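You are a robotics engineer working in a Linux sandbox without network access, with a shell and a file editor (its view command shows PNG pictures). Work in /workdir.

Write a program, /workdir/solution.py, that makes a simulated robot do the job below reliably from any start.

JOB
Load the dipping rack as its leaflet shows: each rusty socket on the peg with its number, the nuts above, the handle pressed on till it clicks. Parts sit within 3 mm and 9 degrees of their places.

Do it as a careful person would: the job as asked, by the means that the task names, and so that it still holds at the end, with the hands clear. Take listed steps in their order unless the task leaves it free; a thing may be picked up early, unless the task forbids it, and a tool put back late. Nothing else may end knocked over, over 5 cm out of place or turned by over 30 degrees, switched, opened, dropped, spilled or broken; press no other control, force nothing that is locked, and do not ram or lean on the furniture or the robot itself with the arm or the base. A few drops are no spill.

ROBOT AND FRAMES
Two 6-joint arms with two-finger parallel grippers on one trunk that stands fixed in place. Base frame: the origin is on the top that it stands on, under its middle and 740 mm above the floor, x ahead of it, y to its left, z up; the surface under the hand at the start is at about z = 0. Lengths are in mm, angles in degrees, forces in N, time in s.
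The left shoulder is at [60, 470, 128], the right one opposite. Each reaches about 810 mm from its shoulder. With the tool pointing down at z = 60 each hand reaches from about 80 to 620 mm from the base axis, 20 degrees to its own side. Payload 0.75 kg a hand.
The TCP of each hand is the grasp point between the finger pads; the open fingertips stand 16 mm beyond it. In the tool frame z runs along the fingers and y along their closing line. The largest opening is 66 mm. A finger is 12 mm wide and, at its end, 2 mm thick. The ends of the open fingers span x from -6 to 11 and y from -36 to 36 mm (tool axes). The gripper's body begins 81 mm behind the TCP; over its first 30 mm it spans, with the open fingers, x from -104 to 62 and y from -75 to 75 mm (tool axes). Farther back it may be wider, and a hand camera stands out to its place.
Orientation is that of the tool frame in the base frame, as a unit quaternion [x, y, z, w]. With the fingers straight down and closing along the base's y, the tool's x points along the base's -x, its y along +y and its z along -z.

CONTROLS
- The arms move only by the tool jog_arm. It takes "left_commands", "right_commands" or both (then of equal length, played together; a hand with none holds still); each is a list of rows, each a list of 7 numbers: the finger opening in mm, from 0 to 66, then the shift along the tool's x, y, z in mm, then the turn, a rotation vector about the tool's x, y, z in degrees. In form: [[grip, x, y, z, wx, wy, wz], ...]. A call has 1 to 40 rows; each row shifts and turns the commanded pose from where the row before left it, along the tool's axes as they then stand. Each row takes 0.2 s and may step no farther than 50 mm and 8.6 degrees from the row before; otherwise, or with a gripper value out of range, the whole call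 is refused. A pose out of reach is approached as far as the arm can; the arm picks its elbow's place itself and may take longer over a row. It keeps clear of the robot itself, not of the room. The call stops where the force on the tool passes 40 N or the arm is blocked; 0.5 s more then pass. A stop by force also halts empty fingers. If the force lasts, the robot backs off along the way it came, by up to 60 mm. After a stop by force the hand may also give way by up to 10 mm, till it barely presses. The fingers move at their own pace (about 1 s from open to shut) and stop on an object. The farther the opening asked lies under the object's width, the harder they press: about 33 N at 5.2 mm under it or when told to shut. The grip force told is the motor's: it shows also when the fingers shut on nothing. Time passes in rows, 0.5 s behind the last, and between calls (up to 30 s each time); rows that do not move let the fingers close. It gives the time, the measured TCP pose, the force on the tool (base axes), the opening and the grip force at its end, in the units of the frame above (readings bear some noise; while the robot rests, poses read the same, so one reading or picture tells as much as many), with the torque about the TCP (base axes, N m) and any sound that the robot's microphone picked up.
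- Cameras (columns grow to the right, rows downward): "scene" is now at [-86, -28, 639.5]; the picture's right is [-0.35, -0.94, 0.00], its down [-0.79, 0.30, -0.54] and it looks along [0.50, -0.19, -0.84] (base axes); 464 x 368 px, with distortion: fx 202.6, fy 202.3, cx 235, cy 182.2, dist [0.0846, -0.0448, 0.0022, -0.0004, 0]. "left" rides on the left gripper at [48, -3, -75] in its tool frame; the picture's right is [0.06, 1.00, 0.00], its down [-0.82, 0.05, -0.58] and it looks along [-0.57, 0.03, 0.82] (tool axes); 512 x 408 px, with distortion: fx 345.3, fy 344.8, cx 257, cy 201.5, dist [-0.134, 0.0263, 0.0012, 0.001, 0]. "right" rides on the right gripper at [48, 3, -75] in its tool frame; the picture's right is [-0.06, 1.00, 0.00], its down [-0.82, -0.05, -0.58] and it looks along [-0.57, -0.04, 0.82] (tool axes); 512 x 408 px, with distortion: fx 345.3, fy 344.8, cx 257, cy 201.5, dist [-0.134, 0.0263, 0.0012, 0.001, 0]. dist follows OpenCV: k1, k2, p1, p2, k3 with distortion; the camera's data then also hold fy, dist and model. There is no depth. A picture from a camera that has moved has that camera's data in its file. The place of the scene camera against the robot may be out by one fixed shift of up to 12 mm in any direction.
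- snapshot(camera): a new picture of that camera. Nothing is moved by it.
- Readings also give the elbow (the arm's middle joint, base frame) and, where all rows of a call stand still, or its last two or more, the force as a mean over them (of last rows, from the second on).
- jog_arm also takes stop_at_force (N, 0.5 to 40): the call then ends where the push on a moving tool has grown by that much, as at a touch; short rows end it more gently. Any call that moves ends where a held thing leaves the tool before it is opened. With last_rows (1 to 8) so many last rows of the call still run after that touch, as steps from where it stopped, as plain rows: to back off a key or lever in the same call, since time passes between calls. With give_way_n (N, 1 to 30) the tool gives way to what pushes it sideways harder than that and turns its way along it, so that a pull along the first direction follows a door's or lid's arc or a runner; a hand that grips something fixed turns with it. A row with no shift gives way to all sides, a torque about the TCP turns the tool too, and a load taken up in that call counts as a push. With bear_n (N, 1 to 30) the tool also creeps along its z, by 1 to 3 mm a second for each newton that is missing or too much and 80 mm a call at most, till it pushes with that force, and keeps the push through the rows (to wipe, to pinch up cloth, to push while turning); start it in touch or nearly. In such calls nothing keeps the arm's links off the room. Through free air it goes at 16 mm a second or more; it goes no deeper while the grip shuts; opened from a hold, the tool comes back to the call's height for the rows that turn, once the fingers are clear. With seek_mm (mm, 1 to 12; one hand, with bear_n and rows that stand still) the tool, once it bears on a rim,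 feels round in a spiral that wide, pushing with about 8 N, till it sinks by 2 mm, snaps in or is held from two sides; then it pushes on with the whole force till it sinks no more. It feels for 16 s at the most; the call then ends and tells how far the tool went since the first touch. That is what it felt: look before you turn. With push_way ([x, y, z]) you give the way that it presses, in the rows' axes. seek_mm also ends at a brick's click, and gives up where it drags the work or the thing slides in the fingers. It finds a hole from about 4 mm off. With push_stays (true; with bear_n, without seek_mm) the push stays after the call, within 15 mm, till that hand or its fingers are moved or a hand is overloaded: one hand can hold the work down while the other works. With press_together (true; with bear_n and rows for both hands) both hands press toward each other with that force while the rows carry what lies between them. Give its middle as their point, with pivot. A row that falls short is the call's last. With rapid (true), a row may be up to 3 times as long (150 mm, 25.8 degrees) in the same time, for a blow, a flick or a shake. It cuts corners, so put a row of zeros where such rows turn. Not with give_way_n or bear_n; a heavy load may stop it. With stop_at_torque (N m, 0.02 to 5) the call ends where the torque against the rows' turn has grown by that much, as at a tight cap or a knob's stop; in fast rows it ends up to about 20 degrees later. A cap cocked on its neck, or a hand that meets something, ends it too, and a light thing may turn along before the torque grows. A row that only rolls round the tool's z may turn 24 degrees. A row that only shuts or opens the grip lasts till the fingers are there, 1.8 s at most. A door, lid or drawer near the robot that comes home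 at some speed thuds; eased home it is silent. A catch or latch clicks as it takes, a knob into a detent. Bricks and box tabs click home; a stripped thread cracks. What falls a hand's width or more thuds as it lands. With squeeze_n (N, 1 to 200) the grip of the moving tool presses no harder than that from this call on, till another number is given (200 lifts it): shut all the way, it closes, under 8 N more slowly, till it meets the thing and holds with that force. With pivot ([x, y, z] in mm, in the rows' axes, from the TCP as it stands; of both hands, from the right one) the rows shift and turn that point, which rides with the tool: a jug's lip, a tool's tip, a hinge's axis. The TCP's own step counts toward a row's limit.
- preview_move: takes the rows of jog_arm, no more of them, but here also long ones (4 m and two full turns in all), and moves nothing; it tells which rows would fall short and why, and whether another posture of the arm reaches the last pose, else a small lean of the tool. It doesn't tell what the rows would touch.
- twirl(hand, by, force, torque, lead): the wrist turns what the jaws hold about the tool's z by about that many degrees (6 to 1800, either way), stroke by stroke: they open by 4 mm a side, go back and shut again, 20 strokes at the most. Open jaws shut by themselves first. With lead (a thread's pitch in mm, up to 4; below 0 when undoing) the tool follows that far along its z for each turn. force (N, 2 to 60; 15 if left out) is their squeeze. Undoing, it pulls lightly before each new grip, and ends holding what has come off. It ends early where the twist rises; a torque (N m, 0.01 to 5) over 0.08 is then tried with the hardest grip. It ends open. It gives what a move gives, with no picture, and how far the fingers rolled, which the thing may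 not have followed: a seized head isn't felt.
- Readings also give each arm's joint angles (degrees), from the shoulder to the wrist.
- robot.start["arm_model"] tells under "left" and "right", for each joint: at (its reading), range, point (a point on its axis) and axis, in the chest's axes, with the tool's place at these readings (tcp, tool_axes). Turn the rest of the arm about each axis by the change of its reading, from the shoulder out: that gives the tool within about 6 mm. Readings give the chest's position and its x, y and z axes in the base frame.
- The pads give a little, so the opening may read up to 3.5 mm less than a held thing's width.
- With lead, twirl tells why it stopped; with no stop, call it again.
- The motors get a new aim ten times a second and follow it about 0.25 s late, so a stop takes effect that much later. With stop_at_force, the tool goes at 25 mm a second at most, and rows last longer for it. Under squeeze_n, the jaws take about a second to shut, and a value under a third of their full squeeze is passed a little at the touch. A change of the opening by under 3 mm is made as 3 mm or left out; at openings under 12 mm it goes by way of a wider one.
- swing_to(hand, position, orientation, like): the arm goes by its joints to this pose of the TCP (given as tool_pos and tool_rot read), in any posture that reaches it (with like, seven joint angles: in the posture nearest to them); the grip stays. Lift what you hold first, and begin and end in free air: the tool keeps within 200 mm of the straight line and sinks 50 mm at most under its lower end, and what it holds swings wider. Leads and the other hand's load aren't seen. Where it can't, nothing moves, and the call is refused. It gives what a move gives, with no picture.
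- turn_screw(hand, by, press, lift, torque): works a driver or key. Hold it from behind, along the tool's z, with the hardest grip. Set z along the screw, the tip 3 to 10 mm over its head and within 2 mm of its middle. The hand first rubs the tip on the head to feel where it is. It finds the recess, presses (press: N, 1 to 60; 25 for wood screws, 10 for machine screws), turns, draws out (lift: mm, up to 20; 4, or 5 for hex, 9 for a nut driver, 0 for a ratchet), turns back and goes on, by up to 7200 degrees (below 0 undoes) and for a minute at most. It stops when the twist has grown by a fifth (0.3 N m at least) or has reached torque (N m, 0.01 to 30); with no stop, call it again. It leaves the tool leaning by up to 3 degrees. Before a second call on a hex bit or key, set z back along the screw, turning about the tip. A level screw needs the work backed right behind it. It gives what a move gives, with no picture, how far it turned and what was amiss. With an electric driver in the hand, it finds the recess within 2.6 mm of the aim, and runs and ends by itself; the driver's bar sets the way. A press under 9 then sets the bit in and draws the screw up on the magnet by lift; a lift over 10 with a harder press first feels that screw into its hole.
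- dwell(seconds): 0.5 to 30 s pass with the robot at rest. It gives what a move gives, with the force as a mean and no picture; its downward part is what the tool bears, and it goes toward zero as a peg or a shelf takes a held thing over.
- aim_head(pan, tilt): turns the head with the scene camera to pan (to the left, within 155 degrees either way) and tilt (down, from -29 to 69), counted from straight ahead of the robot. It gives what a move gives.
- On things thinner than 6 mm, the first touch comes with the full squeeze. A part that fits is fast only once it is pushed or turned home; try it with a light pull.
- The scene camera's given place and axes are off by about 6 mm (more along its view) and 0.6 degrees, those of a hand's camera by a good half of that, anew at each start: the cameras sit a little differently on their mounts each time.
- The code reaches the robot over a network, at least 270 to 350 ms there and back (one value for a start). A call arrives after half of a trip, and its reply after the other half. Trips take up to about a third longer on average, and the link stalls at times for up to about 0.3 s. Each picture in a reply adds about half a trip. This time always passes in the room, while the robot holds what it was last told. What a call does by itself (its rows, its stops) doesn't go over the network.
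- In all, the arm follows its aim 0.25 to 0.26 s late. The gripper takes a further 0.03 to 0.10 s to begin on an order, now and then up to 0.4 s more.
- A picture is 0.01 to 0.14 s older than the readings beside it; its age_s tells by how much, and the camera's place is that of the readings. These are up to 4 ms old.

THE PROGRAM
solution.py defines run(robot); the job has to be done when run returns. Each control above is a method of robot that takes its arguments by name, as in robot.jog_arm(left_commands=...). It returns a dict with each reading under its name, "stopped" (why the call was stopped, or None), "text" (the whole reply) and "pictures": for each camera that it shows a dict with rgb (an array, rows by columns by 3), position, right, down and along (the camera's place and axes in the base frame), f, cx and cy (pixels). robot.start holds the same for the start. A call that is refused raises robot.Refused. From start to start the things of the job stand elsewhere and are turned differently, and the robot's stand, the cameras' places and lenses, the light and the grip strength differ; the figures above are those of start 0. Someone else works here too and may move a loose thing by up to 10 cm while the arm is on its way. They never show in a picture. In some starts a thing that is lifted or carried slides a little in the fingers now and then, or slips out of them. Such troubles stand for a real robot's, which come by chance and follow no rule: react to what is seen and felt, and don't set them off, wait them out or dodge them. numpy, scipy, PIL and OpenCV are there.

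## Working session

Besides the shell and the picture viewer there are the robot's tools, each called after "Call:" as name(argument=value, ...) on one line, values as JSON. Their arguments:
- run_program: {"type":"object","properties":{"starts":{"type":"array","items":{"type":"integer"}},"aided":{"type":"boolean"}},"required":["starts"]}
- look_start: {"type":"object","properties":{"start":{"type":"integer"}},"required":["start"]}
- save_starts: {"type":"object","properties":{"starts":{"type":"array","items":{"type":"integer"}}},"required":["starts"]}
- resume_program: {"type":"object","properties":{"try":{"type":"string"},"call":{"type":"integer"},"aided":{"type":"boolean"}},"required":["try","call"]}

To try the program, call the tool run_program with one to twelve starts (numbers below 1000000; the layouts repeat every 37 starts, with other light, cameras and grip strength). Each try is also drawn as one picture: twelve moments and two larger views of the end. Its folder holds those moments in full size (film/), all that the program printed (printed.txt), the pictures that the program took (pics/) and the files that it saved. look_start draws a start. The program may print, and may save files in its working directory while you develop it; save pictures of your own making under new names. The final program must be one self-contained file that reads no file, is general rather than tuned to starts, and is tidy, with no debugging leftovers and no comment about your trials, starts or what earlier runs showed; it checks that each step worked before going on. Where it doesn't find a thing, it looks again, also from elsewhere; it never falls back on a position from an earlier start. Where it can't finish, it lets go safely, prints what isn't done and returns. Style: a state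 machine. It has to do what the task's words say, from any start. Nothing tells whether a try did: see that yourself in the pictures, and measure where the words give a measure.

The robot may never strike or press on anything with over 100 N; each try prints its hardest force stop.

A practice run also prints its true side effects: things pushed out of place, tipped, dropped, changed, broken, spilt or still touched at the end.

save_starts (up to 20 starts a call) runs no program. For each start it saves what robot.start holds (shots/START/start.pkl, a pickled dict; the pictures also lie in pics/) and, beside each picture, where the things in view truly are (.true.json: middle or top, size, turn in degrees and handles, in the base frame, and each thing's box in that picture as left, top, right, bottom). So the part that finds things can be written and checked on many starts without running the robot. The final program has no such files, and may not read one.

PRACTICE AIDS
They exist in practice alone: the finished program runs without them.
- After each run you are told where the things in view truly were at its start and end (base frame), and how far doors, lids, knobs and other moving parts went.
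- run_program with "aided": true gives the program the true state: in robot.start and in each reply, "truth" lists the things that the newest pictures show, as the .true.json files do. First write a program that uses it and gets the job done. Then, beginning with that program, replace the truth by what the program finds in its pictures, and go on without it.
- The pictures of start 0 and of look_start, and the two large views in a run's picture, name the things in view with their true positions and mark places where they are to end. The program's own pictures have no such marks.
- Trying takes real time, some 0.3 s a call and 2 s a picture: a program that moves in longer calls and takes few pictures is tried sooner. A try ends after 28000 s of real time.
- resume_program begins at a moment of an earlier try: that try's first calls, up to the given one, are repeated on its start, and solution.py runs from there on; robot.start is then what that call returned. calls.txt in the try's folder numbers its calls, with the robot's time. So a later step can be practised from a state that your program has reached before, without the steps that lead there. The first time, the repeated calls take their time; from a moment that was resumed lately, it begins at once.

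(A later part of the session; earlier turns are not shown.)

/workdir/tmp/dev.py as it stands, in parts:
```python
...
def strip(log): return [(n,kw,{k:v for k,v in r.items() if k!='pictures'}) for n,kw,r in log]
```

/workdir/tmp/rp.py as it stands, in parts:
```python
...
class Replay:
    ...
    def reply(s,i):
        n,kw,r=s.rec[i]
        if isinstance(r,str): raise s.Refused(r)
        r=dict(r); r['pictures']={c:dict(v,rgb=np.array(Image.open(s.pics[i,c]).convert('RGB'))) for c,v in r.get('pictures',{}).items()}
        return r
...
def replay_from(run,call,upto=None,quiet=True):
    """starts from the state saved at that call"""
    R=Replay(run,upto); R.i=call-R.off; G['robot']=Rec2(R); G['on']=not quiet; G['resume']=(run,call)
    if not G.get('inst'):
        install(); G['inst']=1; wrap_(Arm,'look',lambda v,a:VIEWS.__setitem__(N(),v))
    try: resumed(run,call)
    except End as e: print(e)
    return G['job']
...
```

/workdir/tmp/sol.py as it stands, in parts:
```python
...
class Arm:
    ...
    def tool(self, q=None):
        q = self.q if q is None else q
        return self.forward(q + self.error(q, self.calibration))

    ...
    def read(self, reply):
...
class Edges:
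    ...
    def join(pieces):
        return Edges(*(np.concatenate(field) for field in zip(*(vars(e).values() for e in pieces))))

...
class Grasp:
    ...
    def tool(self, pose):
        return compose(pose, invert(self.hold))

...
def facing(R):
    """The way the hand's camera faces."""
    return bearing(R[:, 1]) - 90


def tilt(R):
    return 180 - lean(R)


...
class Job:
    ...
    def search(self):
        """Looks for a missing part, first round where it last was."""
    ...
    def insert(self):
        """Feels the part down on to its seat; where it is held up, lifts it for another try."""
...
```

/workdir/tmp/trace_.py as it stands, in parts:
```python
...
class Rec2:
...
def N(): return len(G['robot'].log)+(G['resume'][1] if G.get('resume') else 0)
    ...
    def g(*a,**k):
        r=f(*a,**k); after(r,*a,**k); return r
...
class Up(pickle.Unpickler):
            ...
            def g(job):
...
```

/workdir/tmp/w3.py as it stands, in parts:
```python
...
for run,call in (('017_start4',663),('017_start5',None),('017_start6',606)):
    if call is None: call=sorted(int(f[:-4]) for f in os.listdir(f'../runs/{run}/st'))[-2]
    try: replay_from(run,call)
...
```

```bash
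cd /workdir/tmp; grep -h "Setback: the right arm stopped: stopped" ../runs/018_start{0,12}/out.txt | cut -c1-400; cat > w5.py <<'E'
from rp import *
import sys
run,a,b=sys.argv[1],int(sys.argv[2]),int(sys.argv[3])
call=max(c for c in (int(f[:-4]) for f in os.listdir(glob.glob(f'../runs/{run}')[0]+'/st')) if c<a)
f=Arm.send
def snd(arm,aims):
    try: f(arm,aims)
    finally:
      if a<=N()<=b:
        p,R=arm.tool(); pa,Ra=arm.tool(aims[-1])
        print(N(),arm.side[0],'n',len(aims),'p',p.round(1),'fc %.0f tl %.1f'%(facing(R),tilt(R)),'q',arm.q.round(0),'lag',(aims[-1]-arm.q).round(1),'F',arm.force,'gap',arm.gap,(arm.reply['stopped'] or '')[:60])
Arm.send=snd
P0=trace_.P
trace_.P=lambda *x: N()>=a and P0(*x)
replay_from(run,call,b+1,quiet=False)
E
python w5.py 018_start12 588 610 | cut -c1-200; python w5.py 018_start14 570 583 | cut -c1-200;  python w5.py 018_start15 608 623 | cut -c1-200
```

```text
Setback: the right arm stopped: stopped in row 13 (right hand): the arm was blocked; the commanded pose is now the measured one
Setback: the right arm stopped: stopped in row 21 (right hand): the arm was blocked (upper arm on something outside); the commanded pose is now the measured one
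588 r n 2 p [ 286.6 -125.2  136.3] fc 62 tl 0.4 q [57. 12. 92. -1. 76. -5.] lag [-0.1 -1.4  0.2  0.4  0.   0.1] F [ 1.9  1.9 -2.4] gap 65.9 
[588] == verify nut t 926.2 cpu 2
[589]   rack m 0.92 s 0.77 d [-0.4  0.9 -0.4] 2.9
[589]   seated m 0.90 s 1.00 [ 0.5  0.4 -0.6] lean 1.3 hd 0.3
[589] == inspect nut t 926.2 cpu 2
590 r n 18 p [ 244.4 -455.3   98.3] fc -219 tl 1.1 q [   4.  -29.  143.   -0.   66. -137.] lag [-0.9 -0.4  0.6 -0.5 -0.1 -0.8] F [4.1 0.8 0.8] gap 65.9 
[591]   at [ 194.1 -416.2    0.3] lean 0.0 hd 21.0
[591] == plan nut t 931.5 cpu 2
[591]    carry right facing 51 tilt 0 lean 0
[591] == pick nut t 931.5 cpu 2
592 r n 19 p [ 203.7 -415.    69.5] fc 52 tl 0.4 q [ 22. -32. 151.  -1.  62. -29.] lag [ 1.5 -2.1  1.1 -0.4  1.8  1.8] F [ 4.   1.  -1.1] gap 65.9 
594 r n 2 p [ 203.  -416.4   68.7] fc 51 tl 0.4 q [ 22. -32. 152.  -1.  62. -28.] lag [ 1.5 -2.1  1.  -0.1  1.7  0.8] F [ 3.  -0.3 -1.5] gap 40.0 
595 r n 5 p [ 200.4 -412.1   52.7] fc 50 tl 0.4 q [ 23. -30. 154.  -1.  57. -27.] lag [ 1.2 -1.1  2.2  0.3 -0.2  1. ] F [ 0.4 -0.8  2.2] gap 40.0 
596 r n 3 p [ 200.3 -412.1   52.5] fc 50 tl 0.4 q [ 23. -30. 154.  -1.  57. -27.] lag [-1.1 -1.1  4.1 -0.8 -2.3 -1.6] F [-0.4 -0.3  3.4] gap 40.0 
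597 r n 1 p [ 200.2 -411.4   51. ] fc 50 tl 0.4 q [ 23. -30. 154.  -1.  57. -27.] lag [-1.7 -1.2  4.7 -1.3 -3.8 -2.7] F [1.4 0.6 1.7] gap 40.0 
598 r n 1 p [ 203.2 -412.2   50.8] fc 51 tl 0.8 q [ 23. -30. 154.  -1.  56. -28.] lag [-1.9 -0.9  4.7 -1.3 -4.1 -2.8] F [-0.1  0.4  2. ] gap 40.0 
599 r n 1 p [ 203.2 -412.3   50.6] fc 51 tl 0.8 q [ 23. -30. 154.  -1.  56. -28.] lag [-2.1 -0.8  4.7 -1.3 -4.  -2.8] F [ 0.3 -0.2  3. ] gap 40.0 
600 r n 1 p [ 203.1 -412.3   50.5] fc 51 tl 0.8 q [ 23. -30. 154.  -1.  56. -28.] lag [-2.3 -0.6  4.7 -1.3 -4.1 -2.8] F [1.2 0.2 2.8] gap 40.0 
601 r n 1 p [ 202.6 -412.5   50.1] fc 51 tl 0.6 q [ 23. -30. 154.  -1.  56. -28.] lag [-2.6 -0.5  4.7 -1.3 -4.2 -2.8] F [-0.3  0.4  1.8] gap 40.0 
602 r n 1 p [ 202.8 -413.2   49.5] fc 51 tl 0.5 q [ 22. -29. 154.  -1.  56. -28.] lag [-2.7 -0.7  4.7 -1.1 -4.2 -2.8] F [ 0.  -0.7  2.4] gap 40.0 
603 r n 1 p [ 202.7 -413.2   49.4] fc 51 tl 0.5 q [ 22. -29. 154.  -1.  56. -28.] lag [-2.7  0.2  5.2 -1.1 -5.4 -2.8] F [-0.2  0.3  2.3] gap 40.0 
[603]   creep False miss [ 6.3  2.5 22.3] F 2.3/2.2
Setback: the hand did not get down to the nut
[603] == recover nut t 949.8 cpu 2
604 r n 2 p [ 202.8 -413.7   49. ] fc 51 tl 0.4 q [ 22. -29. 154.  -1.  56. -29.] lag [-2.1  0.1  5.2 -1.5 -5.4 -2. ] F [-1.1  0.2  1.4] gap 46.1 
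605 r n 6 p [ 212.1 -411.4   88.6] fc 51 tl 0.4 q [ 22. -32. 147.  -1.  66. -29.] lag [-1.8 -2.1  4.8 -1.4 -3.7 -2. ] F [ 1.4  0.5 -2.7] gap 46.1 
606 r n 2 p [ 212.2 -411.4   89.7] fc 51 tl 0.1 q [ 22. -32. 147.  -1.  66. -28.] lag [-2.  -1.8  4.8 -1.2 -3.7 -2.2] F [ 1.3  0.2 -1. ] gap 65.9 
[606] == inspect nut t 954.9 cpu 2
607 r n 15 p [ 236.9 -452.3  102.5] fc -220 tl 2.6 q [   5.  -28.  142.    0.   70. -135.] lag [-3.  -0.6  4.2 -1.2 -4.2 -3.6] F [-2.3  0.  -1.7] gap 65.9 
[608]   at [ 194.2 -416.2    0.2] lean 0.0 hd 20.8
[608] == plan nut t 958.8 cpu 3
[608]    carry right facing 51 tilt 0 lean 0
[608] == pick nut t 958.8 cpu 3
609 r n 21 p [ 208.4 -400.2   79.3] fc 49 tl 0.6 q [ 25. -31. 148.  -0.  63. -23.] lag [-0.9 -5.2  5.7 -1.  -3.4 -2.9] F [ 0.4  0.2 -0.9] gap 65.9 stopped in row 21 (right hand): the arm was blocked (
Setback: the right arm stopped: stopped in row 21 (right hand): the arm was blocked (upper arm on something outside); the commanded pose is now the measured one
[609] == recover nut t 965.2 cpu 3
610 r n 2 p [ 208.6 -400.2   79.4] fc 49 tl 0.6 q [ 25. -31. 148.  -0.  63. -23.] lag [ 0.   0.1 -0.   0.   0.1  0. ] F [-0.1 -0.3 -1.3] gap 65.9 
[610] == inspect nut t 966.5 cpu 3
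end at 611 snapshot
570 r n 2 p [ 279.3 -121.5   80.1] fc 61 tl 0.8 q [57. 16. 98.  0. 68. -4.] lag [-0.1 -0.2  0.9  0.7 -0.9  0. ] F [ 0.3 -0.2  0.3] gap 40.3 
571 r n 8 p [ 279.7 -120.6  129.3] fc 60 tl 1.1 q [57. 13. 92.  0. 77. -4.] lag [-0.2 -1.4 -0.4  0.7  0.3 -0.1] F [-0.9  0.2 -3.1] gap 40.3 
572 r n 2 p [ 279.8 -120.6  130.6] fc 60 tl 1.1 q [57. 13. 92.  0. 77. -4.] lag [-0.2 -1.4 -0.2  0.7  0.1 -0.1] F [-0.5  0.1 -3.6] gap 65.9 
[572] == verify nut t 862.2 cpu 2
[573]   rack m 0.88 s 0.80 d [ 0.4  0.6 -0.3] 1.6
[573]   seated m 0.91 s 1.00 [-0.2 -0.5  0.1] lean 1.1 hd -1.6
[573] == inspect nut t 862.2 cpu 2
574 r n 18 p [ 189.4 -379.3   82.2] fc -204 tl 9.2 q [  24.  -29.  147.   10.   68. -136.] lag [-0.7 -1.   0.8  0.2  0.6 -0.9] F [2.4 2.5 2.2] gap 65.9 
[575]   at [ 114.1 -347.2   -0.1] lean 0.0 hd 8.2
[575] == plan nut t 867.2 cpu 2
[575]    set_down right facing 38 tilt 36 lean 0
[575] == pick nut t 867.2 cpu 2
576 r n 22 p [ 189.1 -379.7   81.9] fc -204 tl 9.2 q [  24.  -29.  147.   10.   68. -136.] lag [ 27.2  27.4 -11.2  -0.4  15.3 143.5] F [2.8 2.1 1.9] gap 65.9 
Setback: the right arm stopped: it fell short
[576] == recover nut t 869.2 cpu 2
577 r n 2 p [ 189.  -379.7   82. ] fc -204 tl 9.2 q [  24.  -29.  147.   10.   68. -136.] lag [-0.  0. -0.  0. -0. -0.] F [ 2.5  1.1 -0.1] gap 65.9 
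[577] == inspect nut t 870.4 cpu 2
578 r n 1 p [ 189.  -379.9   82.1] fc -204 tl 9.3 q [  24.  -29.  147.   10.   68. -137.] lag [-0.9  0.6 -0.7 -0.1  1.7 -1. ] F [ 0.2  1.2 -0.8] gap 65.9 
[579]   at [ 113.9 -347.2   -0.1] lean 0.0 hd 8.5
[579] == plan nut t 871.4 cpu 2
[579]    set_down right facing 38 tilt 36 lean 0
[579] == pick nut t 871.4 cpu 2
580 r n 22 p [ 188.8 -380.1   81.7] fc -204 tl 9.4 q [  24.  -29.  147.   10.   68. -137.] lag [ 27.7  28.3 -11.3  -0.6  15.3 143.8] F [-0.4  1.4 -0.2] gap 65.9 
Setback: the right arm stopped: it fell short
[580] == recover nut t 873.4 cpu 2
581 r n 2 p [ 188.8 -380.1   81.7] fc -204 tl 9.4 q [  24.  -29.  147.   10.   68. -137.] lag [0. 0. 0. 0. 0. 0.] F [ 0.6  1.2 -0.6] gap 65.9 
[581] == inspect nut t 874.6 cpu 2
582 r n 41 p [ 188.7 -380.1   81.8] fc -204 tl 9.4 q [  24.  -29.  147.   10.   68. -137.] lag [ 74.2  21.7 -11.5 -18.5   4.8 291.8] F [-0.3  0.6 -0.3] gap 65.9 
Setback: the right arm stopped: it fell short
[582] == recover nut t 875.7 cpu 2
583 r n 2 p [ 188.7 -380.1   81.8] fc -204 tl 9.4 q [  24.  -29.  147.   10.   68. -137.] lag [0. 0. 0. 0. 0. 0.] F [-0.3  0.3 -0.7] gap 65.9 
[583] == inspect nut t 876.9 cpu 2
end at 584 snapshot
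608 r n 1 p [ 331.4 -146.1   79.4] fc -237 tl 1.5 q [ 50.  17.  96.  -1.  71. -72.] lag [ 0.4  0.7  0.8 -0.  -0.9  0.4] F [-1.5 -2.1  6.5] gap 23.1 
[608]   -> release [ 0.1  0.1 -0.5] []
[608] == release nut t 981.0 cpu 2
[608]   play 16
609 r n 2 p [ 331.2 -146.2   76.5] fc -237 tl 1.7 q [ 50.  18.  96.  -1.  70. -71.] lag [ 0.4  0.3  0.8  0.1 -0.9  0.2] F [ 0.4 -1.   3.1] gap 40.1 
610 r n 8 p [ 332.1 -146.3  134.5] fc -237 tl 1.5 q [ 50.  14.  89.  -1.  80. -72.] lag [ 0.1 -1.4  0.4 -0.  -0.8  0.2] F [-0.3  0.4 -2.5] gap 40.1 
611 r n 2 p [ 332.5 -146.9  135.4] fc -236 tl 1.6 q [ 50.  14.  89.  -1.  80. -72.] lag [ 0.1 -1.4  0.6  0.1 -1.   0.3] F [-0.3 -0.2 -3.6] gap 66.0 
[611] == verify nut t 986.9 cpu 2
[612]   rack m 0.87 s 0.80 d [-0.2  0.3 -0.2] 0.6
[612]   seated m 0.91 s 1.00 [ 0.2  0.1 -0.2] lean 0.3 hd -0.5
[612] == inspect nut t 986.9 cpu 2
613 r n 33 p [ 225.8 -407.7   97. ] fc -117 tl 1.1 q [ 20. -31. 144.   1.  68. 138.] lag [ 0.5 -0.5  0.8 -0.3 -0.7  1.3] F [5.4 1.3 0.5] gap 66.0 
[614]   at [ 189.5 -465.5   -0.2] lean 0.0 hd 5.2
[614] == plan nut t 995.0 cpu 2
[614]    carry right facing -25 tilt 12 lean 0
[614] == pick nut t 995.0 cpu 2
615 r n 21 p [ 219.9 -434.9   86. ] fc -81 tl 3.6 q [ 10. -29. 146.   3.  70.  91.] lag [-15.5   4.3   2.9   2.1   1.8 -72.8] F [0.3 0.4 1.6] gap 66.0 
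Setback: the right arm stopped: it fell short
[615] == recover nut t 998.7 cpu 2
616 r n 2 p [ 219.6 -435.    85.8] fc -81 tl 3.6 q [ 10. -29. 146.   3.  70.  91.] lag [ 0.   0.  -0.1  0.   0.   0. ] F [-1.1  1.5  1.5] gap 66.0 
[616] == inspect nut t 1000.1 cpu 2
617 r n 33 p [ 219.5 -522.3   90.4] fc -238 tl 0.5 q [ -19.  -31.  146.    1.   69. -140.] lag [ 0.2 -0.7 -0.3 -0.1 -0.2 -0. ] F [ 0.7 -0.5 -0.6] gap 66.0 
[618]   at [ 189.7 -464.5   -0.4] lean 0.0 hd 4.0
[618] == plan nut t 1007.7 cpu 2
[618]    carry right facing -26 tilt 12 lean 0
[618] == pick nut t 1007.7 cpu 2
619 r n 31 p [ 213.5 -471.3   69.2] fc -26 tl 12.0 q [ -6. -23. 146.   5.  71.  19.] lag [ 0.2 -2.4  3.1  0.   0.5 -0.3] F [ 3.3 -0.7 -0.4] gap 66.0 
621 r n 2 p [ 212.3 -471.7   69.2] fc -26 tl 12.3 q [ -6. -23. 146.   5.  72.  19.] lag [ 0.3 -2.4  3.   0.   0.3 -0.1] F [ 1.7  0.4 -0.9] gap 40.1 
622 r n 5 p [ 208.  -472.6   64.1] fc -27 tl 13.3 q [ -7. -22. 147.   5.  71.  20.] lag [ 0.2 -1.9  7.1  0.5 -4.   0.5] F [ 0.7 -0.9  2.3] gap 40.1 
Setback: the right arm stopped: it fell short
[622] == recover nut t 1019.2 cpu 3
623 r n 2 p [ 207.7 -472.5   63.9] fc -27 tl 13.3 q [ -7. -22. 147.   5.  71.  20.] lag [-0.   0.  -0.1 -0.   0.  -0. ] F [ 0.1 -0.2  1.6] gap 45.9 
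[624] == inspect nut t 1022.2 cpu 3
end at 624 jog_arm
```

```bash
cd /workdir/tmp; python w5.py 018_start3 176 186 | cut -c1-170; python w5.py 018_start7 150 158 | cut -c1-170;  python w5.py 018_start9 244 253 | cut -c1-170; python w5.py 018_start10 372 381 | cut -c1-170
```

```text
176 l n 10 p [303.4 381.4 219.2] fc -20 tl 0.7 q [ 20. -19. 112.  -1.  86.   4.] lag [ 0.9 -0.1 -0.4 -0.8  0.9  1. ] F [ 4.3 -1.7  1.4] gap 66.1 
177 r n 15 p [345.5  62.2  80.1] fc 84 tl 12.4 q [ 62.  48.  43.   3.  75. -24.] lag [-0.   0.7 -1.5  0.7  0.4 -0.3] F [ -5.4 -10.4  -1.9] gap 65.5 
179 r n 2 p [346.3  63.9  80.7] fc 84 tl 12.8 q [ 61.  49.  43.   3.  75. -24.] lag [-0.   0.5 -1.1  0.6  0.6 -0.2] F [1.6 2.8 1.4] gap 45.5 
180 r n 5 p [346.3  62.8  50.7] fc 83 tl 10.8 q [ 61.  51.  43.   4.  74. -23.] lag [ 0.1 -0.2  0.8  0.5 -0.6  0.5] F [-1.1 -0.7  1.1] gap 45.5 
181 r n 2 p [348.7  65.9  36.9] fc 83 tl 11.9 q [ 61.  52.  45.   4.  70. -23.] lag [ 0.1 -1.3  1.1  0.6 -0.8  0.2] F [4.3 8.  0.9] gap 45.5 
182 r n 2 p [353.1  73.5  43.5] fc 83 tl 13.9 q [ 61.  52.  43.   4.  69. -24.] lag [ 0.1 -0.2 -0.1  0.5 -0.4 -0.2] F [-3.4 -6.3  0.2] gap 45.5 
183 r n 5 p [347.7  64.2  30.4] fc 83 tl 11.0 q [ 61.  52.  45.   4.  71. -24.] lag [ 0.1 -0.5  1.2  0.5 -0.1 -0.1] F [-1.9 -2.5  0.3] gap 45.5 
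184 r n 2 p [349.8  66.6  22.6] fc 83 tl 11.4 q [ 61.  53.  44.   4.  70. -24.] lag [ 0.  -0.9  1.5  0.5 -0.8  0.1] F [3.1 4.2 1.7] gap 45.5 
185 r n 2 p [350.3  67.   22.7] fc 83 tl 11.6 q [ 61.  53.  45.   4.  69. -24.] lag [ 0.2 -1.9  1.5  0.4 -1.   0. ] F [ 2.5  4.6 -0.1] gap 45.5 
[185]   centre miss [ 0.7 -1.  -5.5 -0.3  0.4  0.2]
Setback: the hand did not get down to the socket 22
[185] == recover socket 22 t 319.9 cpu 1
186 r n 2 p [350.6  67.1  23. ] fc 83 tl 11.7 q [ 61.  53.  45.   4.  69. -24.] lag [ 0.2 -1.9  1.5  0.5 -1.   0.2] F [ 1.3  2.3 -0.8] gap 51.4 
end at 187 jog_arm
151 r n 2 p [119.3 137.1  81. ] fc 59 tl 12.8 q [87. 51. 37. -9. 80. 31.] lag [-0.1 -0.5  0.8  0.4 -0.8  0.2] F [  0.2 -11.3  -1.2] gap 46.1 
152 r n 5 p [122.4 143.2  67.2] fc 59 tl 13.6 q [87. 52. 38. -9. 77. 31.] lag [-0.3  0.   0.5  0.9 -0.5  0.1] F [0.9 0.2 1.2] gap 46.1 
153 r n 2 p [123.9 139.2  54.4] fc 58 tl 12.0 q [87. 53. 39. -8. 77. 32.] lag [-0.2 -0.1  0.4  0.8 -0.3 -0. ] F [0.  2.7 1.8] gap 46.1 
154 r n 2 p [123.2 141.5  43.7] fc 59 tl 11.9 q [87. 54. 39. -8. 76. 32.] lag [-0.2 -0.5  1.   0.7 -0.6 -0.1] F [0.6 4.1 1.7] gap 46.1 
155 r n 2 p [124.9 140.1  32.9] fc 58 tl 11.9 q [86. 54. 41. -8. 74. 32.] lag [-0.1 -0.1 -0.2  0.6  0.1 -0.1] F [-0.8  4.6  0.7] gap 46.1 
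156 r n 2 p [125.2 139.8  28.2] fc 59 tl 11.6 q [86. 55. 41. -8. 74. 32.] lag [-0.1  0.2 -0.2  0.7  0.1 -0.1] F [-0.6  1.5  1.5] gap 46.1 
157 r n 1 p [125.2 141.2  24.5] fc 59 tl 11.2 q [86. 56. 40. -8. 75. 32.] lag [-0.1 -0.6  0.8  0.7 -0.9  0. ] F [ -1.6 -12.2  -0.3] gap 46.1 
[157]   centre miss [ 0.3 -1.  -4.7 -0.8  0.3 -0.4]
Setback: the hand did not get down to the socket 22
[157] == recover socket 22 t 269.8 cpu 2
158 r n 2 p [125.7 142.   23.9] fc 59 tl 11.5 q [86. 56. 40. -8. 74. 32.] lag [-0.1 -0.5  0.5  0.6 -0.3  0. ] F [0.7 5.  0.6] gap 51.9 
end at 159 jog_arm
244 r n 2 p [209.5 121.2  76.2] fc 68 tl 12.0 q [76. 50. 40. -0. 78.  7.] lag [-0.1 -0.7  1.3  0.6 -0.9 -0.1] F [-0.9 -3.8  0.5] gap 42.1 
245 r n 5 p [208.3 125.3  61.5] fc 68 tl 12.9 q [76. 51. 42.  0. 74.  7.] lag [-0.  -0.6  1.2  0.9 -0.7 -0.2] F [0.  2.9 2.1] gap 42.1 
246 r n 2 p [206.8 123.8  54.6] fc 68 tl 12.1 q [76. 51. 43.  1. 74.  7.] lag [-0.1 -0.8  2.   0.9 -1.2 -0.4] F [0.2 1.6 2.2] gap 42.1 
247 r n 2 p [206.3 123.2  44.1] fc 68 tl 12.1 q [76. 51. 45.  1. 72.  7.] lag [-0.1 -0.5  1.4  0.9 -0.7 -0.4] F [0.3 2.  2.1] gap 42.1 
248 r n 2 p [207.6 122.5  34.2] fc 68 tl 11.5 q [75. 52. 45.  1. 72.  7.] lag [-0.1 -0.4  0.8  0.9 -1.1 -0.2] F [-2.  -8.1  0.1] gap 42.1 
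249 r n 1 p [208.6 126.6  33.7] fc 68 tl 12.6 q [75. 52. 44.  1. 71.  7.] lag [-0.  -0.3  0.8  0.8 -0.7 -0.1] F [-0.8 -1.2  1.5] gap 42.1 
250 r n 2 p [207.4 121.7  25.9] fc 68 tl 10.7 q [75. 53. 44.  1. 72.  7.] lag [-0.1 -0.6  1.   0.8 -0.9 -0.3] F [-2.2 -8.9 -1. ] gap 42.1 
251 r n 1 p [207.7 122.9  21.9] fc 68 tl 11.2 q [75. 53. 45.  1. 71.  7.] lag [-0.  -1.   1.3  0.8 -1.1 -0.2] F [1.3 5.2 0.9] gap 42.1 
252 r n 1 p [208.  124.1  20. ] fc 68 tl 11.8 q [75. 53. 46.  1. 70.  7.] lag [-0.  -1.3  0.5  0.7 -0.3 -0.1] F [2.7 8.9 0.4] gap 42.1 
[252]   centre miss [ 0.2 -1.2 -8.7 -0.1  0.   0.3]
Setback: the hand did not get down to the socket 19
[252] == recover socket 19 t 428.4 cpu 2
253 r n 2 p [208.1 124.1  20.1] fc 68 tl 11.8 q [75. 53. 46.  1. 70.  7.] lag [-0.  -1.3  0.5  0.7 -0.3 -0.1] F [ 0.7  3.  -0.6] gap 48.0 
end at 254 jog_arm
[372]   at [361.4   9.7  -0.7] lean 0.1 hd 66.9
[372] == plan socket 14 t 613.9 cpu 1
[372]    carry right facing 67 tilt 0 lean 0
[372] == pick socket 14 t 613.9 cpu 1
373 r n 7 p [362.4  13.8  81.6] fc 67 tl 0.2 q [58. 50. 38.  1. 89. -7.] lag [-0.1 -0.1  0.1  0.4 -0.  -0.1] F [-4.8 -8.1 -1.8] gap 66.0 
375 r n 2 p [362.8  14.3  82.7] fc 67 tl 0.3 q [58. 51. 37.  1. 89. -7.] lag [-0.  -0.4  0.8  0.1 -0.5 -0. ] F [-5.  -9.1 -2.2] gap 36.0 
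376 r n 6 p [362.5  11.9  52.5] fc 66 tl 0.8 q [58. 51. 42.  0. 85. -6.] lag [-0.  -1.4  1.3  0.  -0.8  0.2] F [4.5 7.5 0.4] gap 36.0 
377 r n 2 p [362.4  11.6  37.4] fc 66 tl 0.4 q [58. 51. 45.  1. 81. -6.] lag [ 0.  -1.8  1.1 -0.1 -0.6  0.1] F [ 6.5  9.  -0.6] gap 36.0 
378 r n 1 p [363.8  11.7  32.1] fc 66 tl 0.3 q [58. 51. 46.  0. 80. -6.] lag [ 0.  -1.9  0.9  0.2 -0.4  0.1] F [5.8 9.8 0.1] gap 36.0 
379 r n 4 p [363.   11.   23.6] fc 66 tl 0.6 q [58. 52. 47.  0. 80. -6.] lag [-0.  -0.6  1.2  0.2 -0.8  0.2] F [-4.2 -7.8 -1. ] gap 36.0 
380 r n 3 p [363.   11.2  22.9] fc 66 tl 0.2 q [58. 51. 48.  0. 78. -6.] lag [ 0.  -1.6  0.2  0.1  0.   0.2] F [ 5.9 10.9 -1.3] gap 36.0 
[380]   centre miss [-0.  -1.1 -4.4  0.  -0.1  0.1]
Setback: the hand did not get down to the socket 14
[380] == recover socket 14 t 627.5 cpu 2
381 r n 2 p [363.   11.2  23.2] fc 66 tl 0.2 q [58. 51. 48.  0. 78. -6.] lag [ 0.  -1.6  0.2  0.1 -0.   0.2] F [ 5.9  9.8 -0.9] gap 42.0 
end at 382 jog_arm
```

```bash
cd /workdir/tmp; sed -n '/^\[19[0-9]\]/,$p' ../runs/018_start7/out.txt | cut -c1-150 | grep -v "^$" | head -70; python rp.py 018_start7 196-312 8 .36
```

```text
[191] == verify socket 22 t 340.0 cpu 19
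[192]   rack m 0.86 s 0.58 d [ 0.1  0.4 -0.1] -0.2
[192]   seated m 0.87 s 1.00 [-0.5 -1.7  1. ] lean 2.6 hd 0.2
[192] == inspect socket 19 t 340.0 cpu 19
[194]   at [202.2  93.8   0.5] lean 0.1 hd 112.7
[194] == plan socket 19 t 345.4 cpu 20
[194]    carry right facing -262 tilt 12 lean 0
[194] == pick socket 19 t 345.4 cpu 20
[203]   centre miss [ 0.5 -0.8  0.8 -0.9  0.2 -0.1]
[204]   gap 24.4
Setback: the right arm stopped: stopped in row 8 (right hand): the held thing left the tool; the commanded pose is now the measured one
[205] == recover socket 19 t 364.0 cpu 21
[207] == search socket 19 t 367.6 cpu 21
[210] == inspect socket 19 t 372.0 cpu 22
[213]   at [201.3  90.    0.4] lean 0.0 hd -60.4
[213] == plan socket 19 t 383.9 cpu 23
[213]    carry right facing -255 tilt 12 lean 0
[213] == pick socket 19 t 383.9 cpu 23
[221]   centre miss [-0.9  0.1 -1.4  0.9 -0.1 -0.3]
[222]   gap 25.5
Setback: the right arm stopped: stopped in row 8 (right hand): the held thing left the tool; the commanded pose is now the measured one
[223] == recover socket 19 t 402.2 cpu 24
[225] == search socket 19 t 405.6 cpu 24
[228] == inspect socket 19 t 409.9 cpu 24
[231]   at [216.   84.4  13.6] lean 90.0 hd 78.0
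[231] == plan socket 19 t 421.9 cpu 25
[231]    set_down left facing -12 tilt 0 lean 90
[231] == pick socket 19 t 421.9 cpu 25
[240]   centre miss [-0.5  0.8 -1.1  0.4  0.2  0.1]
[241]   gap 25.8
[243]   held m 0.82 d [0.  0.9 0.4] turn [-0.   0.8  0.2]
[243] == set_down socket 19 t 427.8 cpu 26
[245]   held m 0.80 d [ 0. -0.  0.] turn [ 0.1 -0.  -0. ]
[255]   creep False miss [ 0.5 -0.3  1.7] F 13.2/1.9
[258] == inspect socket 19 t 427.8 cpu 26
[261]   at [173.2 -44.7  14. ] lean 90.1 hd 30.0
[261] == plan socket 19 t 475.6 cpu 27
[261]    set_down right facing -240 tilt 42 lean 0
[261] == pick socket 19 t 475.6 cpu 27
[268]   centre miss [-0.2  0.6 -0.9 -0.2  0.  -0.1]
[269]   gap 25.5
[271]   held m 0.68 d [ 0.6 -0.3 -0.1] turn [-0.1 -0.9  1.3]
[271] == set_down socket 19 t 495.8 cpu 29
[273]   held m 0.65 d [-0.  -0.   0.2] turn [ 0.1 -0.4 -0.3]
[278]   creep False miss [0.7 0.6 1.8] F 6.7/1.0
[281] == inspect socket 19 t 516.7 cpu 30
[283]   at [180.  -60.4   0.1] lean 0.0 hd 136.2
[283] == plan socket 19 t 524.5 cpu 31
[283]    carry right facing -254 tilt 12 lean 0
[283] == pick socket 19 t 524.5 cpu 31
[292]   centre miss [-0.7  0.6  0.4  0.1  0.2  0.1]
[293]   gap 24.9
Setback: the right arm stopped: stopped in row 8 (right hand): the held thing left the tool; the commanded pose is now the measured one
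[294] == recover socket 19 t 545.8 cpu 32
[296] == search socket 19 t 549.7 cpu 32
[298] == inspect socket 19 t 554.2 cpu 33
[300]   at [131.5 -49.3  13.6] lean 90.0 hd 85.4
[300] == plan socket 19 t 559.5 cpu 34
[300]    set_down right facing -185 tilt 42 lean 0
[300] == pick socket 19 t 559.5 cpu 34
Setback: the socket 19 is not where it was
[302] == recover socket 19 t 566.2 cpu 34
[303] == inspect socket 19 t 568.5 cpu 34
Setback: the socket 19 is not where it was
[305] == recover socket 19 t 571.4 cpu 35
[306] == search socket 19 t 573.6 cpu 35
[308] == inspect socket 19 t 578.9 cpu 35
[310]   at [131.7 -48.7  13.1] lean 90.0 hd 84.8
[310] == plan socket 19 t 583.2 cpu 36
[310]    set_down right facing -185 tilt 42 lean 0
```

View /workdir/tmp/m.png

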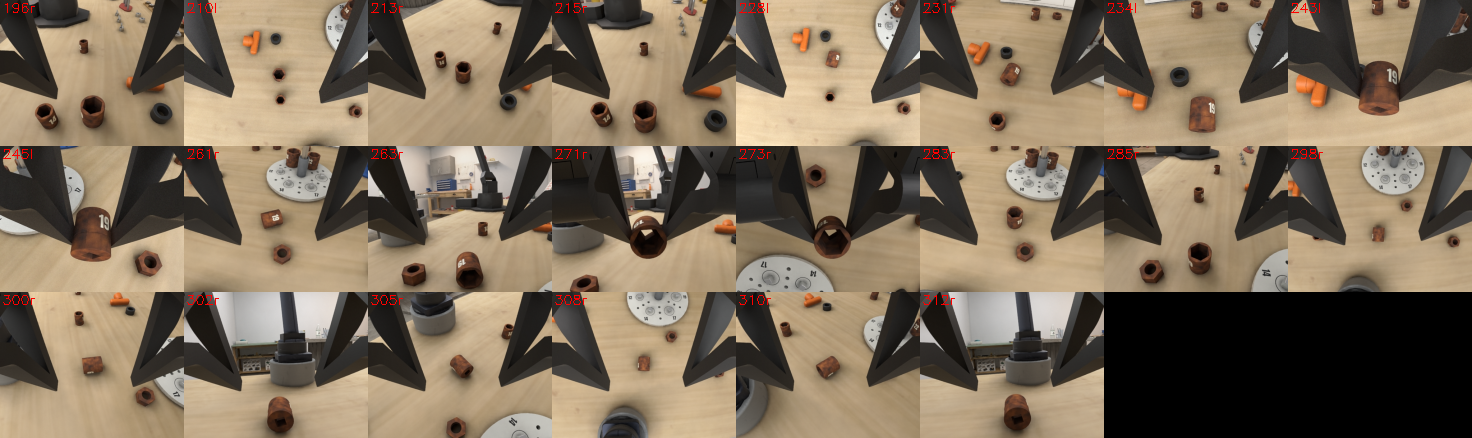

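```bash
cd /workdir/tmp; cat > w6.py <<'E'
import re,glob,sys
W={'socket 24':32.9,'socket 22':29.9,'socket 19':26.3,'socket 17':23.6,'socket 14':20.4,'socket 12':17.6}
rows=[]
for f in sorted(glob.glob('/workdir/runs/01[78]*/out.txt')):
    L=open(f).read().split('\n')
    for i,l in enumerate(L):
        m=re.match(r'\[(\d+)\] == pick (socket \d+)',l)
        if m:
            blk=' '.join(L[i+1:i+6]); g=re.search(r'gap ([\d.]+)',blk); h=re.search(r'held m ([\d.]+) d (\[.*?\]) turn (\[.*?\])',blk); c=re.search(r'centre miss \[(.*?)\]',blk)
            if g: rows.append((float(g[1])-W[m[2]],f.split('/')[3],m[1],m[2],L[i-1].split(']')[1].strip(),h.groups() if h else 'DROP' if 'left the' in blk else '?',c and c[1].split()[:3]))
rows.sort()
import numpy as np
print(len(rows),np.percentile([r[0] for r in rows],[5,25,50,75,95]))
for r in rows[:14]+[r for r in rows[14:] if r[5]=='DROP']: print('%.1f'%r[0],*r[1:])
E
python w6.py; python w5.py 018_start7 203 207 | cut -c1-170; python w5.py 018_start15 306 312 | cut -c1-170;  python w5.py 018_start2 249 258 | cut -c1-170; python - <<'E'
import sys; sys.path.insert(0,'/workdir/tmp')
from rp import *
R=Replay('018_start7')
for c in (204,205,222,223): print(c,R.rec[c-1][2]['text'][:700],'\n')
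E
```

```text
122 [-1.9 -1.2 -1.  -0.8 -0.4]
-2.9 017_start6 111 socket 24 carry right facing 59 tilt 12 lean 0 ('0.87', '[-3.3 -0.   1.2]', '[-1.6 -0.5 -8.1]') ['-0.4', '-0.3', '0.6']
-2.8 018_start11 149 socket 24 set_down left facing -50 tilt 0 lean 0 ('0.91', '[ 1.1  0.3 -0.4]', '[-0.3 -0.4 -7.4]') ['0.3', '-0.2', '1.']
-2.6 017_start4 183 socket 22 carry right facing 72 tilt 12 lean 0 ('0.84', '[-0.1 -0.5 -0.1]', '[1.7 0.4 7.8]') ['2.2', '1.1', '1.1']
-2.6 018_start3 191 socket 22 carry right facing 83 tilt 12 lean 0 ('0.84', '[-0.9 -0.4 -0.1]', '[1.7 0.1 7.8]') ['-0.9', '-0.3', '1.5']
-2.4 018_start13 243 socket 17 set_down left facing -45 tilt 0 lean 0 ('0.83', '[-0.9  0.7  0.3]', '[-0.2  0.2 -9. ]') ['-0.6', '1.2', '0.6']
-2.0 017_start6 173 socket 19 carry right facing 60 tilt 12 lean 0 ('0.86', '[ 0.6 -0.1  0.4]', '[0.3 0.2 0.9]') ['0.1', '-0.6', '-0.1']
-1.9 017_start6 204 socket 17 carry right facing 79 tilt 12 lean 0 ('0.87', '[ 0.3 -0.1  0.3]', '[ 0.3 -0.4  0.2]') ['-0.8', '0.1', '0.6']
-1.9 018_start7 194 socket 19 carry right facing -262 tilt 12 lean 0 DROP ['0.5', '-0.8', '0.8']
-1.8 018_start3 226 socket 19 carry right facing 73 tilt 12 lean 0 ('0.80', '[ 0.8 -0.4 -0.5]', '[ 1.2 -0.6  5. ]') ['0.1', '0.4', '1.']
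-1.8 018_start14 146 socket 24 carry right facing -241 tilt 0 lean 0 ('0.84', '[-0.2  0.5  0.2]', '[-0.1 -0.1 -0.2]') ['-0.2', '0.5', '-0.4']
-1.7 018_start0 144 socket 24 carry right facing 42 tilt 0 lean 0 ('0.94', '[-0.6  0.9  0.2]', '[ 0.3 -0.2 -9.4]') ['-0.2', '-0.7', '0.2']
-1.7 018_start0 209 socket 19 carry right facing 39 tilt 12 lean 0 ('0.87', '[1.1 0.8 0.8]', '[-1.3 -2.7 -8.6]') ['-0.5', '-0.8', '-0.3']
-1.7 018_start12 167 socket 22 carry right facing 32 tilt 12 lean 0 ('0.93', '[-0.  -0.6  0.2]', '[-0.  -0.1  0.3]') ['-0.3', '0.6', '0.5']
-1.7 018_start12 224 socket 19 carry right facing 46 tilt 12 lean 0 ('0.93', '[-0.5 -0.6  0.5]', '[ 0.2 -0.2  0.3]') ['0.5', '-1.1', '-0.6']
-1.4 018_start7 283 socket 19 carry right facing -254 tilt 12 lean 0 DROP ['-0.7', '0.6', '0.4']
-0.8 018_start7 213 socket 19 carry right facing -255 tilt 12 lean 0 DROP ['-0.9', '0.1', '-1.4']
203 r n 1 p [202.9  93.8  29.8] fc -262 tl 11.1 q [ 75.  45.  59.   3.  66. -22.] lag [-0.   0.3 -0.6  0.7 -0.  -0.4] F [-2.5 -8.8 -0.4] gap 42.0 
[203]   centre miss [ 0.5 -0.8  0.8 -0.9  0.2 -0.1]
204 r n 2 p [202.8  94.2  29.9] fc -262 tl 11.1 q [ 75.  45.  58.   3.  66. -22.] lag [-0.   0.2 -0.5  0.8 -0.1 -0.4] F [ 0.3 -0.8  1.8] gap 24.4 
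[204]   gap 24.4
205 r n 8 p [202.5  94.   71.5] fc -262 tl 10.6 q [ 75.  44.  53.   3.  74. -21.] lag [-0.1 -1.7 -0.6  0.4  0.1  0. ] F [0.6 2.  0.3] gap 0.0 stopped in row 8 (right hand
Setback: the right arm stopped: stopped in row 8 (right hand): the held thing left the tool; the commanded pose is now the measured one
[205] == recover socket 19 t 364.0 cpu 3
206 r n 2 p [202.4  93.9  71.4] fc -262 tl 10.6 q [ 75.  44.  53.   3.  74. -21.] lag [-0.   0.  -0.1  0.   0.  -0. ] F [0.7 1.2 0.2] gap 6.1 
207 r n 2 p [202.4  93.9  71.3] fc -262 tl 10.6 q [ 75.  44.  53.   3.  74. -21.] lag [-0.   0.  -0.1  0.   0.1 -0. ] F [ 0.   0.6 -0.2] gap 65.8 
[207] == search socket 19 t 367.6 cpu 3
end at 208 jog_arm
306 l n 8 p [508.6  59.6  69.7] fc -43 tl 11.5 q [43. 50. 42. -1. 78. -2.] lag [-0.  -1.5 -0.4 -0.2  0.1 -0.1] F [ 0.3  0.7 -2. ] gap 19.7 
[307]   held m 0.85 d [0.3 0.4 0.6] turn [-0.1  0.   0.2]
[307] == set_down socket 14 t 488.9 cpu 2
308 l n 15 p [158.6 -62.7  79. ] fc -75 tl 12.3 q [81. 32. 73. -3. 64.  5.] lag [-0.4  0.5 -0.1  0.7  0.3 -0.6] F [-0.1 -1.2  1. ] gap 19.7 
[309]   held m 0.82 d [-0.1 -0.   0.1] turn [-0.1  0.1  0.1]
310 l n 6 p [160.5 -59.7  48.6] fc -75 tl 11.5 q [81. 34. 76. -3. 60.  4.] lag [-0.3  0.6  0.4  1.1 -0.6 -0.7] F [-0.2 -1.7  2.1] gap 0.0 stopped in row 6 (left hand): th
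Setback: the left arm stopped: stopped in row 6 (left hand): the held thing left the tool; the commanded pose is now the measured one
[310] == recover socket 14 t 488.9 cpu 3
311 l n 2 p [160.6 -59.9  48.6] fc -75 tl 11.5 q [81. 34. 76. -3. 60.  4.] lag [ 0.  -0.   0.1 -0.  -0.   0. ] F [0.1 2.  0.4] gap 6.1 
312 l n 5 p [160.5 -60.4  69.8] fc -75 tl 11.7 q [81. 32. 74. -3. 63.  4.] lag [-0.1 -1.4 -0.2  0.2 -0.2 -0.2] F [-0.2 -0.1 -3.8] gap 6.1 
[313] == search socket 14 t 488.9 cpu 3
end at 313 jog_arm
249 r n 1 p [437.4   9.9  24.4] fc 53 tl 11.2 q [50. 52. 46.  3. 73.  0.] lag [ 0.3 -0.  -0.2  0.5 -0.1  0. ] F [-7.1 -8.3 -0.3] gap 39.9 
250 r n 3 p [437.7  10.4  24.6] fc 53 tl 11.4 q [50. 52. 46.  3. 73.  0.] lag [ 0.4 -1.5 -0.1  0.4 -0.1  0.1] F [ 1.4  1.4 -1.2] gap 39.9 
251 r n 1 p [437.7  11.3  25. ] fc 53 tl 11.6 q [50. 52. 46.  3. 72.  0.] lag [ 0.3 -1.8  0.2  0.5 -0.5 -0.1] F [ 2.4  3.2 -2.2] gap 39.9 
[251]   centre miss [-0.5 -0.5 -3.1 -0.4  0.2 -0.1]
252 r n 2 p [438.7  12.3  25.9] fc 53 tl 12.0 q [50. 52. 46.  3. 72. -0.] lag [ 0.3 -1.7  0.1  0.3 -0.1  0.1] F [ 6.8  7.7 -0.5] gap 22.4 
[252]   gap 22.4
253 r n 8 p [438.5  12.7  73. ] fc 53 tl 11.7 q [50. 52. 38.  3. 81.  0.] lag [ 0.3 -2.4  0.4  0.3 -0.5 -0. ] F [ 0.3  0.  -3.7] gap 22.4 
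[254]   held m 0.86 d [-0.2  0.6 -0. ] turn [ 0.  -0.1  0.4]
[254] == carry socket 17 t 404.3 cpu 2
255 r n 20 p [ 233.5 -169.1   76.4] fc 16 tl 12.6 q [ 63.  -0. 122.  -9.  52.  58.] lag [ 0.   0.3  0.1  0.5  0.1 -0.5] F [0.4 1.2 2.2] gap 0.0 stopped in row 20 (right h
Setback: the right arm stopped: stopped in row 20 (right hand): the held thing left the tool; the commanded pose is now the measured one
[255] == recover socket 17 t 410.2 cpu 2
256 r n 2 p [ 232.8 -169.1   75.8] fc 16 tl 12.4 q [ 63.  -0. 122.  -9.  52.  58.] lag [ 0.  -0.1  0.  -0.3 -0.   0.1] F [-0.8  0.1  0. ] gap 5.9 
257 r n 8 p [ 230.1 -171.   139.7] fc 16 tl 13.2 q [ 64.  -7. 116.  -7.  63.  55.] lag [-0.  -0.7 -0.7  0.4  0.4 -0.3] F [ 0.4  0.4 -3.3] gap 5.9 
258 r n 2 p [ 229.6 -170.4  140.9] fc 16 tl 12.8 q [ 63.  -7. 116.  -6.  63.  54.] lag [ 0.2 -0.6 -0.4 -0.4  0.2  0.7] F [ 0.6  1.5 -3.1] gap 66.0 
[258] == verify socket 17 t 415.9 cpu 2
[259]   rack m 0.87 s 0.52 d [ 0.1 -0.7 -0.6] -0.0
[259]   seated m 0.49 s 0.88 [-0.6  0.1  0.6] lean 1.3 hd 3.3
end at 259 jog_arm
204 clock: 361.2
left_tool_pos: [302.9, 377.0, 219.5]
left_tool_rot: [0.165, 0.986, 0.012, 0.016]
left_wrist_force: [0.4, -0.6, 0.0]
left_mean force: [0.37, -0.11, -0.01]
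left_torque: [0.02, 0.02, -0.03]
left_finger_gap: 66.1
left_grip_force: 0.1
left_joint angles: [22.3, -19.7, 0.0, 111.9, -1.8, 86.4, 3.4]
left_elbow: [18.1, 486.7, 430.9]
right_tool_pos: [201.6, 94.9, 28.8]
right_tool_rot: [0.739, -0.668, -0.061, -0.069]
right_wrist_force: [0.3, -0.8, 1.8]
right_mean force: [-0.82, -3.78, 1.04]
right_torque: [-0.17, 0.03, 0.01]
right_finger_gap: 24.4
right_grip_force: 28.8
right_joint angles: [75.0, 45.4, 0.0, 58.4, 2.8, 66.0, -21.7]
right_elbow: [126.0, -223.0, 296.0]
right joints allow a turn 

205 clock: 364.0
left_tool_pos: [302.9, 377.0, 219.5]
left_tool_rot: [0.165, 0.986, 0.012, 0.016]
left_wrist_force: [-0.1, 0.2, 0.0]
left_torque: [0.04, 0.0, 0.0]
left_finger_gap: 66.1
left_grip_force: 0.1
left_joint angles: [22.3, -19.7, 0.0, 111.9, -1.8, 86.4, 3.4]
left_elbow: [18.1, 486.7, 430.9]
right_tool_pos: [201.6, 94.8, 70.3]
right_tool_rot: [0.74, -0.667, -0.058, -0.064]
right_wrist_force: [0.6, 2.0, 0.3]
right_torque: [-0.06, -0.02, 0.0]
right_finger_gap: 0.0
right_grip_force: 20.5
right_joint angles: [75.0, 44.0, 0.0, 52.8, 2.7, 73.7, -21.5]
right_elbow: [125.0, -227.1, 303.0]
right joints allow a turn about the tool's z of: [190.0, -150.0]
chest position: [0.2, 0.0, 128.1]
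chest axe 

222 clock: 399.0
left_tool_pos: [304.4, 381.1, 218.2]
left_tool_rot: [0.161, 0.987, 0.02, 0.016]
left_wrist_force: [1.9, -0.8, 0.3]
left_mean force: [1.59, -0.99, 0.02]
left_torque: [-0.01, 0.06, -0.01]
left_finger_gap: 66.1
left_grip_force: 0.2
left_joint angles: [22.0, -19.5, 0.0, 112.0, -2.7, 86.3, 3.7]
left_elbow: [19.0, 487.1, 431.1]
right_tool_pos: [199.8, 90.8, 25.1]
right_tool_rot: [0.778, -0.619, -0.072, -0.076]
right_wrist_force: [1.6, 3.9, 0.0]
right_mean force: [1.79, 6.34, -0.08]
right_torque: [-0.05, 0.08, 0.02]
right_finger_gap: 25.5
right_grip_force: 29.4
right_joint angles: [74.6, 43.8, 0.0, 62.3, 4.6, 62.8, -30.1]
right_elbow: [127.0, -228.1, 303.1]
right joints allow a turn ab 

223 clock: 402.2
left_tool_pos: [304.4, 381.1, 218.3]
left_tool_rot: [0.16, 0.987, 0.02, 0.017]
left_wrist_force: [1.6, -0.2, 1.3]
left_torque: [0.05, 0.16, -0.01]
left_finger_gap: 66.1
left_grip_force: 0.1
left_joint angles: [22.0, -19.6, 0.0, 112.0, -2.7, 86.3, 3.7]
left_elbow: [19.0, 487.1, 431.1]
right_tool_pos: [199.6, 90.6, 70.3]
right_tool_rot: [0.774, -0.624, -0.071, -0.074]
right_wrist_force: [0.1, 1.4, 0.6]
right_torque: [-0.03, -0.04, 0.02]
right_finger_gap: 0.0
right_grip_force: 21.7
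right_joint angles: [74.6, 41.5, 0.0, 57.6, 4.4, 70.0, -28.8]
right_elbow: [125.1, -235.1, 312.9]
right joints allow a turn about the tool's z of: [200.0, -140.0]
chest position: [0.2, 0.0, 128.1]
chest  
```

```bash
cd /workdir/tmp; cat > w7.py <<'E'
import re,glob,sys,numpy as np,collections
n=0; tl=collections.Counter()
for f in sorted(glob.glob('/workdir/runs/0*/out.txt')):
    if f.split('/')[3][:3] not in sys.argv[1:]: continue
    st=None
    for l in open(f):
        m=re.match(r'\[(\d+)\] == (\w+) (.*) t ',l)
        if m: st=m[2]; part=m[3]
        m=re.search(r'tilt (\d+) lean',l)
        if m: tilt=m[1]; tl[part.split()[0] if part else '',tilt]+=1
        h=re.search(r'^\[(\d+)\].*held m ([\d.]+) d \[(.*?)\] turn \[(.*?)\]',l)
        if h:
            d=np.array(h[3].split(),float); t=np.array(h[4].split(),float); n+=1
            if (st!='pick' and (abs(d).max()>1 or abs(t[:2]).max()>2.5)) or abs(d).max()>2.5 or abs(t[:2]).max()>4 or float(h[2])<.72: print(f.split('/')[3],h[1],st,part,'tilt',tilt,h[2],d,t)
print(n,sorted(tl.items()))
E
python w7.py 017 018;  python rp.py 018_start7 "131,134,165,167,170,196,215,285" 4 .7
```

```text
017_start6 123 pick socket 24 tilt 12 0.87 [-3.3 -0.   1.2] [-1.6 -0.5 -8.1]
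018_start11 263 carry socket 19 tilt 12 0.77 [-0.2 -0.  -0.1] [-0.2  2.6  0.3]
018_start14 219 carry socket 22 tilt 12 0.76 [ 1.  -0.1  0.7] [ 1.  -3.3  6.1]
018_start15 180 carry socket 22 tilt 12 0.80 [-0.5 -0.   1.8] [ 0.9 -0.8  8.3]
018_start7 271 pick socket 19 tilt 42 0.68 [ 0.6 -0.3 -0.1] [-0.1 -0.9  1.3]
018_start7 273 set_down socket 19 tilt 42 0.65 [-0.  -0.   0.2] [ 0.1 -0.4 -0.3]
018_start9 644 pick collar tilt 12 0.71 [-0.9 -0.2  0.5] [-0.5 -1.   0.8]
542 [(('collar', '0'), 6), (('collar', '12'), 7), (('deck', '0'), 13), (('handle', '0'), 19), (('handle', '40'), 4), (('handle', '42'), 6), (('nut', '0'), 73), (('nut', '12'), 13), (('nut', '36'), 5), (('socket', '0'), 55), (('socket', '12'), 77), (('socket', '42'), 3), (('tube', '0'), 15), (('tube', '12'), 5)]
```

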